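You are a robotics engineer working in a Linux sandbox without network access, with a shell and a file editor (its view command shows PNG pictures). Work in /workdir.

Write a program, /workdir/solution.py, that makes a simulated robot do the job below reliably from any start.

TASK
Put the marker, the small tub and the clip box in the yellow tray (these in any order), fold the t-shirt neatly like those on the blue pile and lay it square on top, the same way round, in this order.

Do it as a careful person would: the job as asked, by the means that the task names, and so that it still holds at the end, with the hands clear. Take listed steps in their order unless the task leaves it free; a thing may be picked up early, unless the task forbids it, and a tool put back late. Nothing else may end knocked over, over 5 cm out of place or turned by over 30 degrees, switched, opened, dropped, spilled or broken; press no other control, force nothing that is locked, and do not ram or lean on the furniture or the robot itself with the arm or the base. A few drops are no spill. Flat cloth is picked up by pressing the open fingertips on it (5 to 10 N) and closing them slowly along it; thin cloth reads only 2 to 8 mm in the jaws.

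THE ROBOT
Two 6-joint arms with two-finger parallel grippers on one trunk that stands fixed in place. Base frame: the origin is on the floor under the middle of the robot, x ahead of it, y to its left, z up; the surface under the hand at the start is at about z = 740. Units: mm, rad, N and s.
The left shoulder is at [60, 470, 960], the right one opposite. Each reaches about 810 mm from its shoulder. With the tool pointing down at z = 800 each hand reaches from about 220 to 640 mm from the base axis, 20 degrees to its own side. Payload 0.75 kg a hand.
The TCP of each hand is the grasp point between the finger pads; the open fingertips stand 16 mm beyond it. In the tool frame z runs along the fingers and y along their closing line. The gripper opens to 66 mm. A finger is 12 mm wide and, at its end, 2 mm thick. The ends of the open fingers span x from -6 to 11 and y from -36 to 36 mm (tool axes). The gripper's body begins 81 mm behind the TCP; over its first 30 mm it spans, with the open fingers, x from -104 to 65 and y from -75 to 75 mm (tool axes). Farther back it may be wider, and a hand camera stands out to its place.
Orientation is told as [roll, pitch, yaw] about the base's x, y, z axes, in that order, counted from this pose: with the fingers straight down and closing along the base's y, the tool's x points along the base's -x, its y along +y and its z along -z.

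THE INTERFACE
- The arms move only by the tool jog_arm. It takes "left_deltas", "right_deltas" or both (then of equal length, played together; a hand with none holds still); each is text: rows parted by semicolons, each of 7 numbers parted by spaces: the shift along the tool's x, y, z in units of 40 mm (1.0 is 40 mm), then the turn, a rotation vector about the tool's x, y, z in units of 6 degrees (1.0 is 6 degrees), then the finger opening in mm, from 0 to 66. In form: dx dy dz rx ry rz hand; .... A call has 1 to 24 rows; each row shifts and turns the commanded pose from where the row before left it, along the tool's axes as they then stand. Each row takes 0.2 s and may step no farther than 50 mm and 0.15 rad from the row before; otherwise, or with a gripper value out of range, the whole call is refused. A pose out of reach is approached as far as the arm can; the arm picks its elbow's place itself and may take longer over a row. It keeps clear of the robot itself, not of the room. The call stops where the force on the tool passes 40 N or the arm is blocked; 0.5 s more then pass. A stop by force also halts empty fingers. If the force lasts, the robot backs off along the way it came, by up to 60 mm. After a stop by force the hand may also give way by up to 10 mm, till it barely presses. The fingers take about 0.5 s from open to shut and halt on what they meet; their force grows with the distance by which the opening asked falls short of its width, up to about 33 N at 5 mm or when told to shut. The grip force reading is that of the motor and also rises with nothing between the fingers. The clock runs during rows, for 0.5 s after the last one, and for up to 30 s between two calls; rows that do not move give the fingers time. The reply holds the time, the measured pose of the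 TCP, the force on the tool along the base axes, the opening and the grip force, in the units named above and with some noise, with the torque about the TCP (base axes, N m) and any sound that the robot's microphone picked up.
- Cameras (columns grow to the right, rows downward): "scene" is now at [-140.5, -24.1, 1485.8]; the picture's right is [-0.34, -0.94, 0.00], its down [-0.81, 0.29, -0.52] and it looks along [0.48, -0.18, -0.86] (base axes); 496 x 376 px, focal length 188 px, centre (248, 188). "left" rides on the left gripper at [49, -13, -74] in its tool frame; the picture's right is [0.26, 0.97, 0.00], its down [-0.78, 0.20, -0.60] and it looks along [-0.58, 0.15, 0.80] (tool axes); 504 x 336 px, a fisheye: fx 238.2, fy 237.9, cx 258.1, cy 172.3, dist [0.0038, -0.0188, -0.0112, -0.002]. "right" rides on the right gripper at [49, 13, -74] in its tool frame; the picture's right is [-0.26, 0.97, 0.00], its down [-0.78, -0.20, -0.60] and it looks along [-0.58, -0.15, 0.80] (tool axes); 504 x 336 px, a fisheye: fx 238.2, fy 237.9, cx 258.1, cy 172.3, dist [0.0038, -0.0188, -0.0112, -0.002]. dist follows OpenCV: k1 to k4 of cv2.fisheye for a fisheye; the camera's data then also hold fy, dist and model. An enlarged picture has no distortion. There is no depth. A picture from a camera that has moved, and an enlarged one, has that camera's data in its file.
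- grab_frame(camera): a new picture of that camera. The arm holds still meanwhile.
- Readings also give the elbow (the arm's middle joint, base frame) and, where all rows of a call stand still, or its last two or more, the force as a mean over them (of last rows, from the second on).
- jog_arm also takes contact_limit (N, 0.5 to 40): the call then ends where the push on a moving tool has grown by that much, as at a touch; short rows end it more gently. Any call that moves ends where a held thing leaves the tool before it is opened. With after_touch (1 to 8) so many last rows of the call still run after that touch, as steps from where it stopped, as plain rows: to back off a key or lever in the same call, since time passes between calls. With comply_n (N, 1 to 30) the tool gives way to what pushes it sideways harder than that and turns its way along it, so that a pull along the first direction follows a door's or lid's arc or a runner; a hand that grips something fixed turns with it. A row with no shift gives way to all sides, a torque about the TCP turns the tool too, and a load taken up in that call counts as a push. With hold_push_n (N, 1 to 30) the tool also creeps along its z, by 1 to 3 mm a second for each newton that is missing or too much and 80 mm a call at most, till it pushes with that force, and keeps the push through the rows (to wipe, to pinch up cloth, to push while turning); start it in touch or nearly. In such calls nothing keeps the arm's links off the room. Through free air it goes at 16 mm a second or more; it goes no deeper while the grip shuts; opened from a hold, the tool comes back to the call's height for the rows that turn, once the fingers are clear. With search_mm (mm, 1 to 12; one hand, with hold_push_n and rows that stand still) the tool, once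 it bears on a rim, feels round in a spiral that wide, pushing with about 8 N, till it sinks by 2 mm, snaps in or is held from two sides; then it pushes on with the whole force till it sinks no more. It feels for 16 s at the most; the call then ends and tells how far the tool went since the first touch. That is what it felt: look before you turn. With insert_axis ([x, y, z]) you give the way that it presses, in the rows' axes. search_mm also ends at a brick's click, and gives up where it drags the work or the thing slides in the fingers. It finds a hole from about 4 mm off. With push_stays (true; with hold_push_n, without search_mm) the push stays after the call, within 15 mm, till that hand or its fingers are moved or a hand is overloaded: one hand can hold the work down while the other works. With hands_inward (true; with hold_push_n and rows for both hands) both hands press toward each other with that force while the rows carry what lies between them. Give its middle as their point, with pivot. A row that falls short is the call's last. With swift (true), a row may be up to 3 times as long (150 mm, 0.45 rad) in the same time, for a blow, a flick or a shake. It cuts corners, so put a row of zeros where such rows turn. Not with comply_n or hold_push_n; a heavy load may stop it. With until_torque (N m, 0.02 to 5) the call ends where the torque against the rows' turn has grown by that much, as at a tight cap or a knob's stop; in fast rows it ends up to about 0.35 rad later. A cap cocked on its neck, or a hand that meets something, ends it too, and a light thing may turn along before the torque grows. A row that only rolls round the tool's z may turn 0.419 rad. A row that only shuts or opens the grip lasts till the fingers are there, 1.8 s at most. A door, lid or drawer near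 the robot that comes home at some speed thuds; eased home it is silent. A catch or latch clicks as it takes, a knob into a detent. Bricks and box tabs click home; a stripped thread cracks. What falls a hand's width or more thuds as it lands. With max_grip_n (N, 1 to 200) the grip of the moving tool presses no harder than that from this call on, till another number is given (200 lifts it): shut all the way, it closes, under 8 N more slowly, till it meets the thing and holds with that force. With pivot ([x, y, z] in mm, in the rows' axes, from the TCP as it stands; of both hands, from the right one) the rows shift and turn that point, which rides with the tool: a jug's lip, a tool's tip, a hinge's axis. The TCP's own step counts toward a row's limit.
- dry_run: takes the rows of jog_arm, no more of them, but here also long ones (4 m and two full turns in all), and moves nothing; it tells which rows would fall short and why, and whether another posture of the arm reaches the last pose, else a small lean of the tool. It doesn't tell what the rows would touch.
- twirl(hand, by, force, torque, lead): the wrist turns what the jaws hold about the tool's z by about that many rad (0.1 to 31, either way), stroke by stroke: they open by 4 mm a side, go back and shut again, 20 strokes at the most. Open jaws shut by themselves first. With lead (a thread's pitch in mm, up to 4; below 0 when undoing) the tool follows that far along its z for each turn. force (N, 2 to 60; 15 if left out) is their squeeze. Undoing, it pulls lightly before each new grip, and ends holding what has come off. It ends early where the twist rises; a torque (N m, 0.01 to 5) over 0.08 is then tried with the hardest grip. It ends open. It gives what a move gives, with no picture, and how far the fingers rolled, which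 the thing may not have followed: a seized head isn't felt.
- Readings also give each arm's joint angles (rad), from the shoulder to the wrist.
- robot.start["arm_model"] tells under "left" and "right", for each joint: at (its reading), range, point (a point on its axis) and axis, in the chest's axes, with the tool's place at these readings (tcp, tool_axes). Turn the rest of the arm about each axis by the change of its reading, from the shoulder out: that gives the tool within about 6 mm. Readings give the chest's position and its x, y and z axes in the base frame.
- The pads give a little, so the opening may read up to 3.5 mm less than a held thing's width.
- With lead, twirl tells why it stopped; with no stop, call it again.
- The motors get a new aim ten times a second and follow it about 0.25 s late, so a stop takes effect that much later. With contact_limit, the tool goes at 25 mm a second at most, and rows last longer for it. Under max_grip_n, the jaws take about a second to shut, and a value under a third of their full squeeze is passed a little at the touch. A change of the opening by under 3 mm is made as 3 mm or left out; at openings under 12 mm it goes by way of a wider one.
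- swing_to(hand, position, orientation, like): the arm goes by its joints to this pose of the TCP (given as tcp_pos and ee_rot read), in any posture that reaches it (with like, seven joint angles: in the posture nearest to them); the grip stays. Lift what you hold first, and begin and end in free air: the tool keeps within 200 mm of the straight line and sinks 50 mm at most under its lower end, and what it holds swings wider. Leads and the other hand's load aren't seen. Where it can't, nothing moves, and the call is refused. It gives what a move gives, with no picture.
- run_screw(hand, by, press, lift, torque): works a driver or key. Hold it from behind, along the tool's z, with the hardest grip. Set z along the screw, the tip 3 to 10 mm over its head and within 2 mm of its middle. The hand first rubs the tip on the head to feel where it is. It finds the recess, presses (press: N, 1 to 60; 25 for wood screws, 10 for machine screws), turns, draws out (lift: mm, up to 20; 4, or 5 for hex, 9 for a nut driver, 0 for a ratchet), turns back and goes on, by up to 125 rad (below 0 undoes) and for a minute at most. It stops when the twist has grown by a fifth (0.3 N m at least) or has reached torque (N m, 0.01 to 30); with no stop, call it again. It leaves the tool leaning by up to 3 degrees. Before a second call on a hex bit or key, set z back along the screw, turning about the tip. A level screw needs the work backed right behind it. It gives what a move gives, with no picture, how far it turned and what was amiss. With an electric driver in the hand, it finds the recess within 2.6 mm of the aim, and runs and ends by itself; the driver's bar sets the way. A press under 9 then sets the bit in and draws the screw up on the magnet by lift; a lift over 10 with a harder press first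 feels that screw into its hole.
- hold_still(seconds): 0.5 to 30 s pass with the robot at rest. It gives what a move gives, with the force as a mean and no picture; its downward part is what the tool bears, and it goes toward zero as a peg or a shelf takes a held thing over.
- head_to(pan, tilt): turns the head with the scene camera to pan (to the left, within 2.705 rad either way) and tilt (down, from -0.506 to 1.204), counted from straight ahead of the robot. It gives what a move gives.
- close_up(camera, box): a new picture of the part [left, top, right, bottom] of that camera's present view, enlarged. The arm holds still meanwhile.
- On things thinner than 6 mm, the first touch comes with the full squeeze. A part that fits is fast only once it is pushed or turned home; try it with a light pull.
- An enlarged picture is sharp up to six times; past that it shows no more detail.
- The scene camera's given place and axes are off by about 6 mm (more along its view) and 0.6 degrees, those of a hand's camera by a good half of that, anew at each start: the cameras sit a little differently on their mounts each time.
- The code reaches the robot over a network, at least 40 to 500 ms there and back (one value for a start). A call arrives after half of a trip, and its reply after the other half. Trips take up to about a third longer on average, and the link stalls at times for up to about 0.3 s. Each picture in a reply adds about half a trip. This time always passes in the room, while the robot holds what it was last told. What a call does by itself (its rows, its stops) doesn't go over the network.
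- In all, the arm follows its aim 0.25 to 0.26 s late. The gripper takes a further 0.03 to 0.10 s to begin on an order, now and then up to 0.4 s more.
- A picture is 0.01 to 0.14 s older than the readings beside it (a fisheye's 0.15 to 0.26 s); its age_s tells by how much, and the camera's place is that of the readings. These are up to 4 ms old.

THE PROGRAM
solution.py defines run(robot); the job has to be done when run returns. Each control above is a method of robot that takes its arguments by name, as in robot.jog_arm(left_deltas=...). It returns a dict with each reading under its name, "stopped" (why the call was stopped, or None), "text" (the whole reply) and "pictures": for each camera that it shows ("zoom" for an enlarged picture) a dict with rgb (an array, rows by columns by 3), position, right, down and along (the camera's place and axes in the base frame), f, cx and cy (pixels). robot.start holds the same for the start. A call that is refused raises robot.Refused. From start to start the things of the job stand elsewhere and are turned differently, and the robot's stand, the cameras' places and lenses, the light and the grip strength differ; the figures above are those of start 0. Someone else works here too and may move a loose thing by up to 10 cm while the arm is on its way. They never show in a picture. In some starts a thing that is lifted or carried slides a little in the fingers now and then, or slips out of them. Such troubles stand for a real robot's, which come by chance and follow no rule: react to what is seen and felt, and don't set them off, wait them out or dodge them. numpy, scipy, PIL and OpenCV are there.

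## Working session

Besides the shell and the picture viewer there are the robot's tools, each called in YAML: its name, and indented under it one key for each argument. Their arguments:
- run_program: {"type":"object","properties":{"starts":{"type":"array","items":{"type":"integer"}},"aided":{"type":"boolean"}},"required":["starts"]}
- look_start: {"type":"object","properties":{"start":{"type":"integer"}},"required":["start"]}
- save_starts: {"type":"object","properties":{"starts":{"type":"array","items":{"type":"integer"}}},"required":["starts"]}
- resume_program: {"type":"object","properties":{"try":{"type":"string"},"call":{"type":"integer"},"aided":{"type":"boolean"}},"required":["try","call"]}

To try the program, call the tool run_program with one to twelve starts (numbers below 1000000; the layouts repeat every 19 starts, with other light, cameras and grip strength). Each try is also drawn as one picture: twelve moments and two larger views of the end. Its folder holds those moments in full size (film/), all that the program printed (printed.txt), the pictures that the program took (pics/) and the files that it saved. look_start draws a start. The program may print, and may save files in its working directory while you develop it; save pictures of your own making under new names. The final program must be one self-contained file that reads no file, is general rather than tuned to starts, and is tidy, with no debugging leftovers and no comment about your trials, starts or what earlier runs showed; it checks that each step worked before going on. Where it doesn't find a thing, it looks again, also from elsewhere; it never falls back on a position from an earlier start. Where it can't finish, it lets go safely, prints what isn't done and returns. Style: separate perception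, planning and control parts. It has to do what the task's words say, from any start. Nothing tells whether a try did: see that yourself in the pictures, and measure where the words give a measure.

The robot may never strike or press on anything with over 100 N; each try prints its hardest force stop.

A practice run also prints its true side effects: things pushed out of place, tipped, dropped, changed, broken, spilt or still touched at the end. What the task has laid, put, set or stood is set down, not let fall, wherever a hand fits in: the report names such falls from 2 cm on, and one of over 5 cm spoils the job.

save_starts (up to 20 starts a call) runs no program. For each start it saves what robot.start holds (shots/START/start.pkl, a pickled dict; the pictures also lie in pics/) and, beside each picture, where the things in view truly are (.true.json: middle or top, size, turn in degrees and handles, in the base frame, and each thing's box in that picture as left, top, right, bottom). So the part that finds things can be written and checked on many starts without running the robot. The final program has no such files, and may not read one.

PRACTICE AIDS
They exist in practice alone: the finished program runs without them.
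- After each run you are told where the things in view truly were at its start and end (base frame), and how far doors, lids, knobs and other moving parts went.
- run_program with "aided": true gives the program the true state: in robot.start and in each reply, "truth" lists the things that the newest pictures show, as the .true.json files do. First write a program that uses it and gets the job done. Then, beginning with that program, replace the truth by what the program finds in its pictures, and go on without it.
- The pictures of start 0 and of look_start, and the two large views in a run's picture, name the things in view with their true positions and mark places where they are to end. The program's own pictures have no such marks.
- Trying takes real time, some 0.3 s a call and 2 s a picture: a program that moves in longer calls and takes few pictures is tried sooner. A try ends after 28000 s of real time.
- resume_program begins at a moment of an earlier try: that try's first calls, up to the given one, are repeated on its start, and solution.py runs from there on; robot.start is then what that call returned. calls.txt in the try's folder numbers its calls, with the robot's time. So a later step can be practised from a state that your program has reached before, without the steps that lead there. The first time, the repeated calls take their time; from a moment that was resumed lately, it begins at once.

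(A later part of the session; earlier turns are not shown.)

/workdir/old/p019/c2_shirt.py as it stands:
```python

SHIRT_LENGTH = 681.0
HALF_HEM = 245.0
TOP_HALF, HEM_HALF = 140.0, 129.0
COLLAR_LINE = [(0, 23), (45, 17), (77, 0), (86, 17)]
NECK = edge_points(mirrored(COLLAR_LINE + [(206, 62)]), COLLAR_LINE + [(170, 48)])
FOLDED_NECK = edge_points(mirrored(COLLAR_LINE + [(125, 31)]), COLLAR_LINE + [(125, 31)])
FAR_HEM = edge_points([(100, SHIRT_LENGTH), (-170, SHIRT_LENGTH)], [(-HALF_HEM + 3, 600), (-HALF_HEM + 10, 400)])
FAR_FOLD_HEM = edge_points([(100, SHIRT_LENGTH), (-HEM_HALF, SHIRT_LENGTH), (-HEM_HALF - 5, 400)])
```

View /workdir/tmp/b.png

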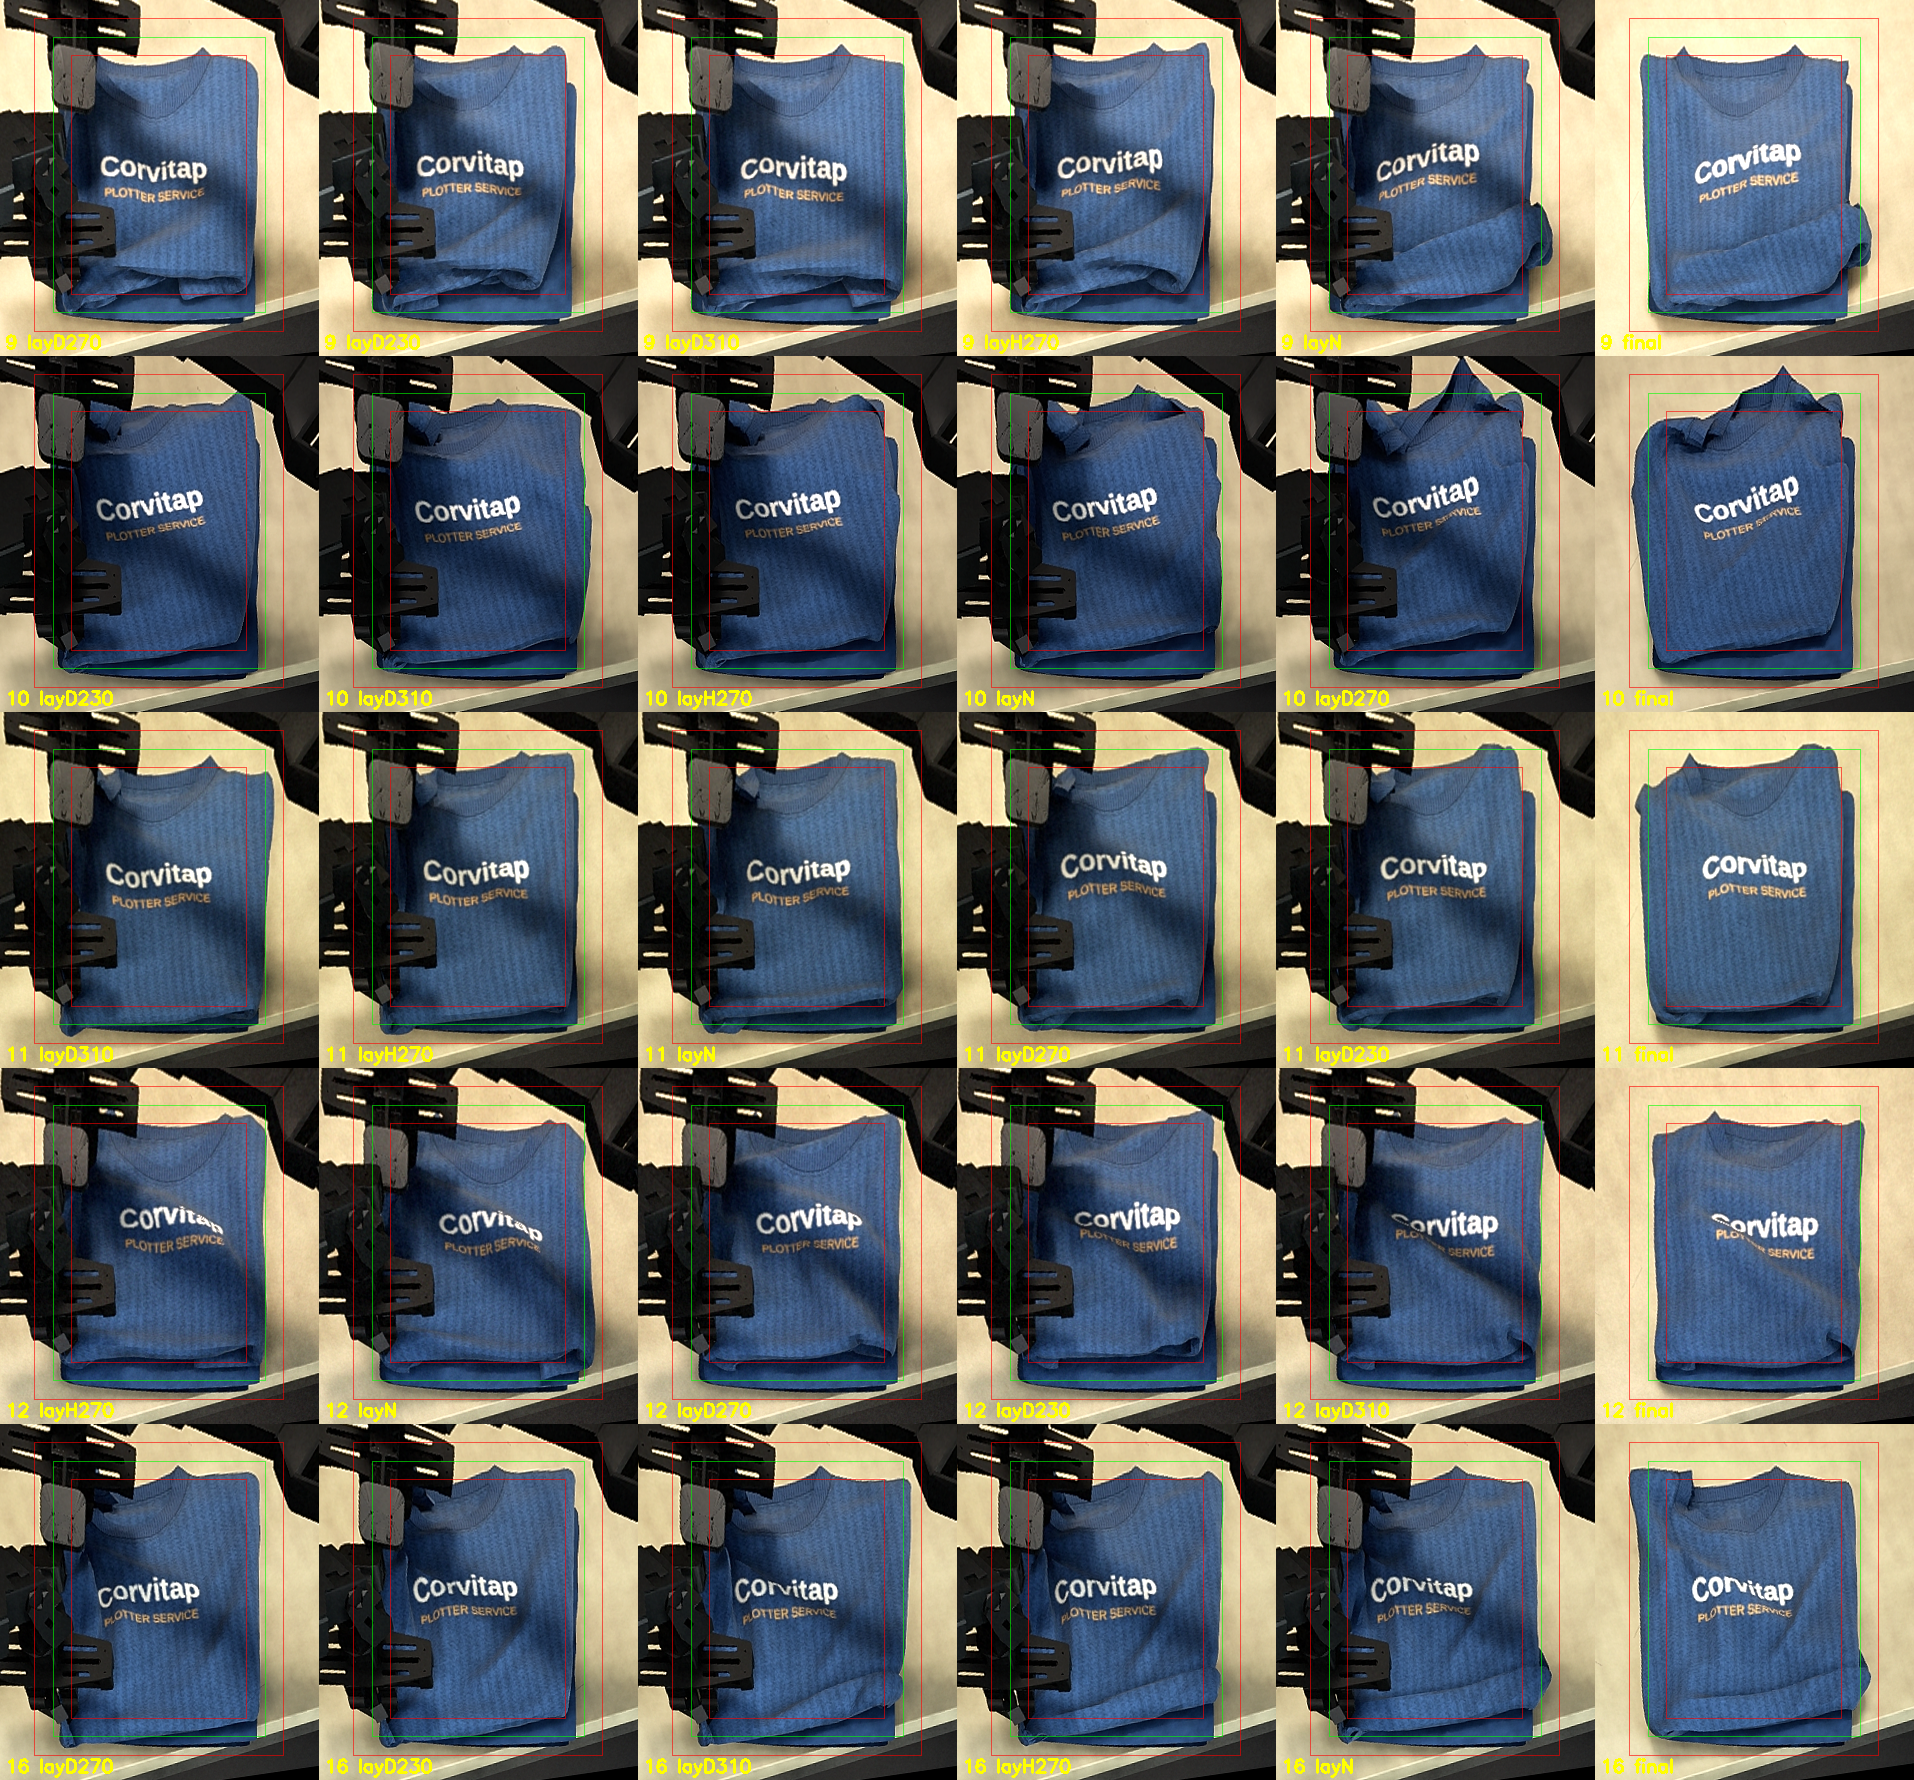

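View /workdir/tmp/c.png

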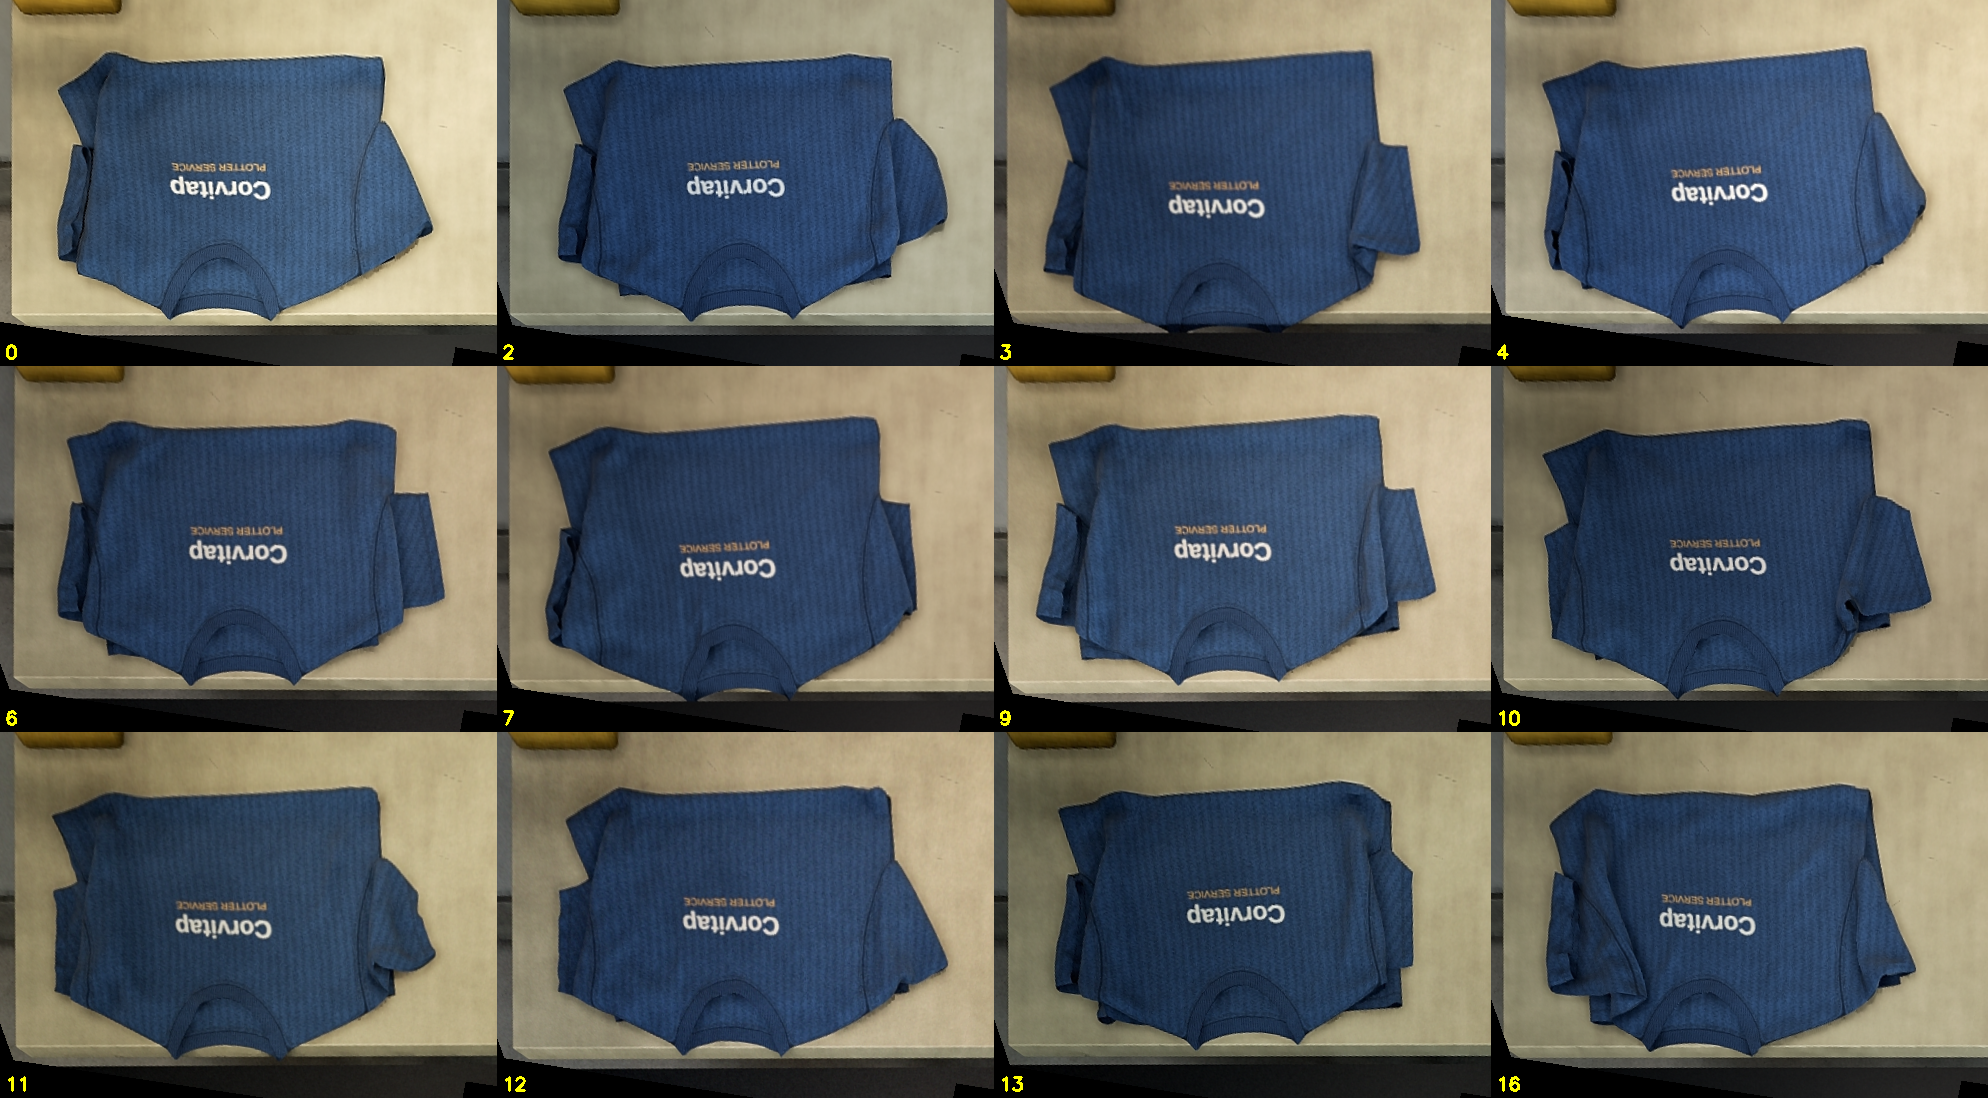

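View /workdir/tmp/a.png

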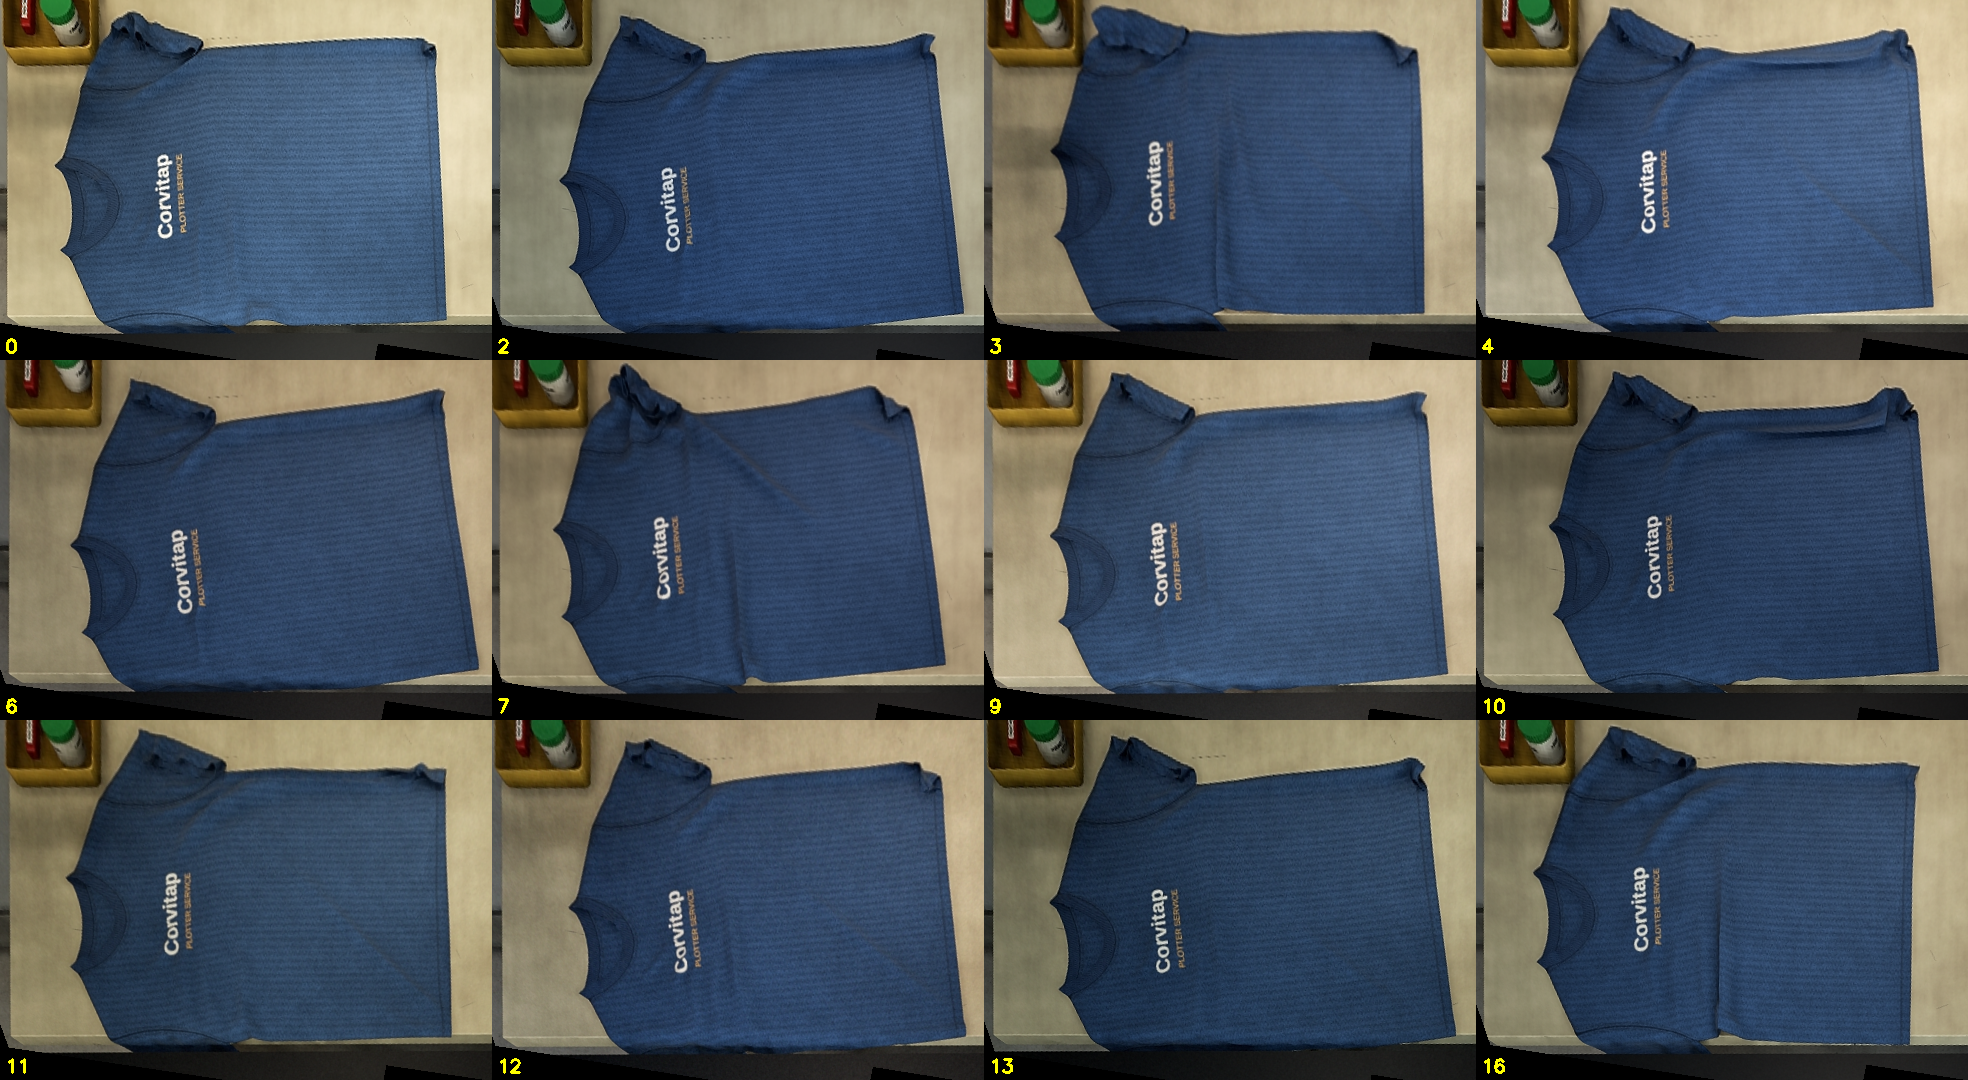

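```bash
cd /workdir; ls; wc -l p/*.py; cat p/a_base.py
```

```text
big.py
cal0.py
cal1.py
cal2.py
cal3.py
cal4.py
cal5.py
cal6.py
fake.py
meas.py
mk.sh
mkres.py
mock.py
ms.py
multi.py
old
p
pics
pics.py
pz.py
runs
sag.py
shots
solution.py
src
start0
tcl.py
tmp
viz.py
  138 p/a_base.py
   59 p/b1_things.py
   84 p/b2_cloth.py
  203 p/b_see.py
   73 p/c1_things.py
  104 p/c2_shirt.py
   53 p/c_plan.py
  234 p/d_ctl.py
  387 p/e_steps.py
   86 p/x_dbg.py
   42 p/x_var.py
 1463 total
"""Puts three small things in a tray, folds a t-shirt and lays it on the pile.

Units are mm and degrees, in the base frame.  A hand's place is that of its fingertips.
"""
from contextlib import suppress
from dataclasses import dataclass, replace

import cv2
import numpy as np
from scipy import ndimage
from scipy.optimize import least_squares
from scipy.spatial.transform import Rotation

LEFT, RIGHT = HANDS = ('left', 'right')
SIDE = {LEFT: 1, RIGHT: -1}
TABLE = 740.0
TABLE_FRONT, TABLE_BACK, TABLE_LEFT, TABLE_RIGHT = 240.0, 930.0, 545.0, -1000.0

UPPER_ARM, FOREARM, WRIST_TO_TCP, TCP_TO_TIP = 305.9, 300.0, 200.0, 16.0
UPPER_ARM_BEND = 0.1974
SHOULDER = {hand: np.array([60.0, 470.0 * SIDE[hand], 960.0]) for hand in HANDS}
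TOOL_DOWN = np.diag([-1.0, 1.0, -1.0])
OPEN = 66.0


class Failure(Exception):
    """A step did not work."""


class Mishap(Failure):
    """The shirt did not behave; beginning anew with it may help."""


# ---------------------------------------------------------------- geometry

def vec(*values):
    return np.array(values, float)


def at(xy, height=0.0):
    """The point that lies height above the table at xy."""
    return vec(xy[0], xy[1], TABLE + height)


def norm(v):
    return np.linalg.norm(v, axis=-1)


def unit(v):
    return v / (norm(v) + 1e-9)


def limited(v, most):
    return v * min(1.0, most / (norm(v) + 1e-9))


def heading(v):
    return np.degrees(np.arctan2(v[1], v[0]))


def toward(angle):
    return vec(np.cos(np.radians(angle)), np.sin(np.radians(angle)))


def wrap(angle, period=360.0):
    return (angle + period / 2) % period - period / 2


def spin(rotvec):
    """The matrix of a rotation vector given in degrees."""
    return Rotation.from_rotvec(np.radians(rotvec)).as_matrix()


def spin_of(matrix):
    return np.degrees(Rotation.from_matrix(matrix).as_rotvec())


def main_axis(points):
    """The middle of the points, the heading along which they spread most, and their length that way."""
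    middle = points.mean(0)
    way = np.linalg.eigh(np.cov(points.T))[1][:, 1]
    return middle, heading(way), np.ptp(points @ way)


class Frame:
    """Places on a flat thing: v runs against its heading (down a shirt, from the collar), u across it to the left."""

    def __init__(self, origin, angle):
        self.origin, self.angle = np.asarray(origin, float), angle
        self.axes = np.array([toward(angle + 90), -toward(angle)])

    def place(self, uv):
        return self.origin + np.asarray(uv, float) @ self.axes

    def local(self, xy):
        return (np.asarray(xy, float)[..., :2] - self.origin) @ self.axes.T

    def moved(self, uv, turn=0.0):
        return Frame(self.place(uv), self.angle + turn)

    def near(self, other, distance, turn, period=360.0):
        return norm(self.origin - other.origin) < distance and abs(wrap(self.angle - other.angle, period)) < turn


def azimuth(hand, point):
    return heading(np.asarray(point)[:2] - SHOULDER[hand][:2])


def arm_angles(hand, wrist):
    """Distance of the wrist from the shoulder, the shoulder's angle and the forearm's direction."""
    offset = wrist - SHOULDER[hand]
    radius, distance = norm(offset[..., :2]), norm(offset)
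    span = np.clip(distance, 20.0, UPPER_ARM + FOREARM - 0.1)
    slope = np.arctan2(radius, offset[..., 2])
    at_shoulder = np.arccos((UPPER_ARM ** 2 + span ** 2 - FOREARM ** 2) / (2 * UPPER_ARM * span))
    at_wrist = np.arccos((FOREARM ** 2 + span ** 2 - UPPER_ARM ** 2) / (2 * FOREARM * span))
    level = np.sin(slope + at_wrist) / np.maximum(radius, 1.0)
    forearm = np.stack([offset[..., 0] * level, offset[..., 1] * level, np.cos(slope + at_wrist)], -1)
    return distance, slope - at_shoulder - UPPER_ARM_BEND, forearm


def joint_axes(hand, tcp, axes):
    """Direction and a point of each of the six joint axes, from the shoulder out."""
    wrist = tcp - WRIST_TO_TCP * axes[:, 2]
    forearm = arm_angles(hand, wrist)[2]
    across = vec(*toward(azimuth(hand, wrist) + 90), 0)
    return [(vec(0, 0, 1), SHOULDER[hand]), (across, SHOULDER[hand]), (across, wrist - FOREARM * forearm),
            (forearm, wrist), (unit(np.cross(forearm, axes[:, 2])), wrist), (axes[:, 2], wrist)]


def arm_error(joints, error):
    """The motion (matrix, shift) from the read to the true tool, for six joint offsets and a shift."""
    matrix, shift = np.eye(3), error[6:9].copy()
    for turn, (_, point) in zip(spin([axis * offset for (axis, _), offset in zip(joints, error)]), joints):
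        shift += matrix @ (point - turn @ point)
        matrix = matrix @ turn
    return matrix, shift
```

```bash
cd /workdir; cat p/c2_shirt.py; cat p/c_plan.py
```

```text
# ---------------------------------------------------------------- planning: the shirt and the pile
#
# The shirt is shaken out by a sleeve and a corner of its hem.  Lifted by a line across its middle and drawn over
# the table's edge, it comes to lie with its lower half underneath.  Lifted once more, by a line along one side,
# it is laid on the pile to and fro, which puts both sides and sleeves underneath.  Both hands are needed for
# that, so the pile is drawn between them and pushed back afterwards.

HOLD_DIRECTIONS = {LEFT: 134.0, RIGHT: 188.0}
CROSS_HOLDS = {LEFT: vec(-180, 364), RIGHT: vec(190, 356)}
SIDE_LINES = {LEFT: 136.0, RIGHT: 128.0}
LAYING_YAWS = {LEFT: -360.0, RIGHT: -183.0}
HEM_MARGIN, FOLD_MARGIN = 25.0, 32.0
PILE_BETWEEN = Frame((428, -147), -14)


def carrying(holds, stations):
    """Way points for hands that hold cloth at holds, each (place, yaw) in a frame that passes through
    the stations (origin, angle, height)."""
    return {hand: [(at(Frame(origin, angle).place(place), height), angle + yaw, UPRIGHT) for origin, angle, height in stations]
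            for hand, (place, yaw) in holds.items()}


def plan_shaking(holds):
    """Lifts the shirt clear of the table, lowers it behind the table's front edge and draws it over that."""
    span = {hand: (vec(SIDE[hand] * 262, 0), 0) for hand in HANDS}
    lift = carrying(span, [((480, -80), 0, 680)])
    lift[LEFT].insert(0, (at(holds[LEFT][0] + (10, 45), 210), holds[LEFT][1]))
    lift[RIGHT].insert(0, (at(holds[RIGHT][0] + (15, 0), 210), 0))
    lower = carrying(span, [((x, 70), 0, height) for x, height in ((300, 560), (205, 540), (215, 260), (300, 100))])
    draw = {LEFT: [(at((715, 326), 100), 0), (at((728, 326), 35), 0)],
            RIGHT: [(at((663, -187), 70), 0), (at((687, -187), 20), 0)]}
    return lift, lower, draw


def plan_cross_holds(shirt):
    """Where the open shirt is taken across its middle, well clear of the table's front edge."""
    holds = {}
    for hand, (u, v) in CROSS_HOLDS.items():
        xy = shirt.place((u, v))
        xy = xy + shirt.axes[0] * max(TABLE_FRONT + 32 - xy[0], 0) / shirt.axes[0, 0]
        holds[hand] = xy, level_yaw(hand, xy, shirt.angle - 90)
    return holds


def plan_cross_fold(holds):
    """Turns the hanging shirt to face the robot, lowers it behind the table's front edge and draws it over that."""
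    middle = np.mean([xy for xy, _ in holds.values()], 0)
    line = Frame(middle, heading(holds[RIGHT][0] - holds[LEFT][0]) % 360 - 90)
    grips = {hand: (line.local(xy), yaw - line.angle) for hand, (xy, yaw) in holds.items()}
    y = 40 + abs(grips[RIGHT][0][0])
    turn = [(middle + (15, 0), line.angle, 200), ((440, 100), 125, 440), ((330, y), 175, 450), ((240, y), 180, 440)]
    draw = [((x, y), 180, height) for x, height in ((215, 400), (215, 270), (300, 140), (530, 80), (590, 28))]
    return carrying(grips, turn), carrying(grips, draw)


def plan_side_holds(shirt, fold):
    """Where the side of the cross-folded shirt is taken: near the fold, and just within the hidden hem."""
    hem = 2 * fold - SHIRT_LENGTH
    levels = {RIGHT: np.clip(hem + HEM_MARGIN, 80, 150), LEFT: fold - FOLD_MARGIN}
    yaws = {RIGHT: shirt.angle - 168, LEFT: shirt.angle - 360}
    places = {hand: shirt.place((SIDE_LINES[hand], levels[hand])) for hand in HANDS}
    return {hand: (xy, level_yaw(hand, xy, yaws[hand])) for hand, xy in places.items()}


class Laying:
    """The ways of the hands that hold the side of the cross-folded shirt."""

    def __init__(self, shirt, fold, holds, pile):
        self.shirt, self.pile = shirt, pile
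        self.middle = np.mean([shirt.local(xy) for xy, _ in holds.values()], 0)
        self.grips = {hand: ((shirt.local(xy) - self.middle) * 1.02, LAYING_YAWS[hand]) for hand, (xy, _) in holds.items()}
        self.level = self.middle[1] - fold / 2 - 10

    def over_pile(self, paths):
        """paths: for each hand (u, height) over the pile."""
        return {hand: [(at(self.pile.place(self.grips[hand][0] + (u, self.level)), PILE_HEIGHT + height),
                        self.pile.angle + 360 + self.grips[hand][1], UPRIGHT) for u, height in path] for hand, path in paths.items()}

    def turn(self):
        """Turns the hanging shirt the pile's way round."""
        return carrying(self.grips, [(self.shirt.place(self.middle) + (0, 40), 200, 300), ((460, 110), 240, 520), ((450, 60), 290, 590),
                                     (self.pile.place((100, self.level)), self.pile.angle + 360, PILE_HEIGHT + 540)])


def plan_push(pile, home, longest):
    """One stroke of two fingertips against the pile's left side: their way points, and where the pile should end.
    They hold only within some degrees of square, so the pile is steered by where along its side they push."""
    grip_angle, gyration = 14.0, 160.0
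    way = home.origin - pile.origin
    bearing = heading(way) + 90
    if norm(way) > 270:
        length, turn = min(norm(way) - 170, longest), bearing - pile.angle
    else:
        length, turn = norm(way), np.clip(home.angle - pile.angle, *(2 * (bearing - pile.angle + vec(-1, 1) * grip_angle)))
    turn = np.clip(turn, -0.2 * length, 0.2 * length)
    drift = np.radians(np.clip(bearing - pile.angle - turn / 2, -grip_angle, grip_angle))
    contact = vec(PILE_HALF, np.clip(PILE_HALF * np.tan(drift) + gyration ** 2 * np.radians(turn) / length, -130, 130))
    poses, count = [pile], 6
    for _ in range(count):
        step = Frame(poses[-1].origin, poses[-1].angle + turn / count / 2).place(-length / count * vec(np.cos(drift), np.sin(drift)))
        poses.append(Frame(step, poses[-1].angle + turn / count))
    return [pose.moved(contact) for pose in poses], poses[-1]


# ---------------------------------------------------------------- planning: tool poses

WRIST_REACH = 592.0
UPRIGHT = np.zeros(2)
LEANS = np.arange(-60.0, 130.0, 0.25)


def tool_axes(yaw, tilt):
    """tilt is the direction in which the fingers point away from straight down, as long as the angle."""
    return spin(vec(tilt[1], -tilt[0], 0)) @ spin(vec(0, 0, yaw)) @ TOOL_DOWN


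def strain(hand, tip, tilts):
    """For each tilt, by how much the pose is beyond the arm, how straight the wrist is and how stretched the arm."""
    angles = np.radians(norm(tilts)) + 1e-9
    fingers = np.c_[np.radians(tilts) * (np.sin(angles) / angles)[:, None], -np.cos(angles)]
    distance, shoulder, forearm = arm_angles(hand, tip - (WRIST_TO_TCP + TCP_TO_TIP) * fingers)
    outward = toward(azimuth(hand, tip))
    bend = np.subtract(*(np.arctan2(v[:, :2] @ outward, -v[:, 2]) for v in (forearm, fingers)))
    steepest = 45 + 0.5 * max(tip[2] - TABLE - 20, 0)
    beyond = (np.maximum(distance - WRIST_REACH, 0) + 200 * np.maximum(shoulder - 1.17, 0)
              + 100 * np.maximum(bend - 2.0, 0) + 10 * np.maximum(norm(tilts) - steepest, 0))
    return beyond, 20 * np.maximum(0.6 - bend, 0), 20 * np.maximum(shoulder - 1.07, 0)


def nearest_tilt(hand, tip, wanted, way):
    """The tilt that the arm allows, changed from the wanted one along way, and by how much even that is beyond it."""
    tilts = wanted + np.outer(LEANS, way)
    beyond, straight, stretched = strain(hand, tip, tilts)
    best = np.argmin(beyond + straight + stretched * max(1 - norm(wanted) / 15, 0) + 0.1 * abs(LEANS))
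    return tilts[best], beyond[best]


def tool_pose(hand, tip, yaw, tilt=UPRIGHT):
    """Tool axes for the fingertips at tip, leaning outward as far as the reach needs it."""
    return tool_axes(yaw, nearest_tilt(hand, tip, tilt, toward(azimuth(hand, tip)))[0])


def level_tilt(hand, tip, yaw):
    """The tilt about the closing line, which keeps both fingertips level, and by how much it is beyond the arm."""
    way = toward(yaw) * (1 if toward(yaw) @ toward(azimuth(hand, tip)) > 0 else -1)
    return nearest_tilt(hand, tip, UPRIGHT, way)


def level_yaw(hand, xy, yaw):
    """The yaw nearest to the wanted one at which the hand reaches the table there with level fingertips."""
    tip = at(xy + 8 * toward(azimuth(hand, xy)))
    for turn in sorted(range(-60, 61, 5), key=abs):
        if level_tilt(hand, tip, yaw + turn)[1] < 0.5:
            return yaw + turn
    raise Failure('a place on the cloth is out of reach')
```

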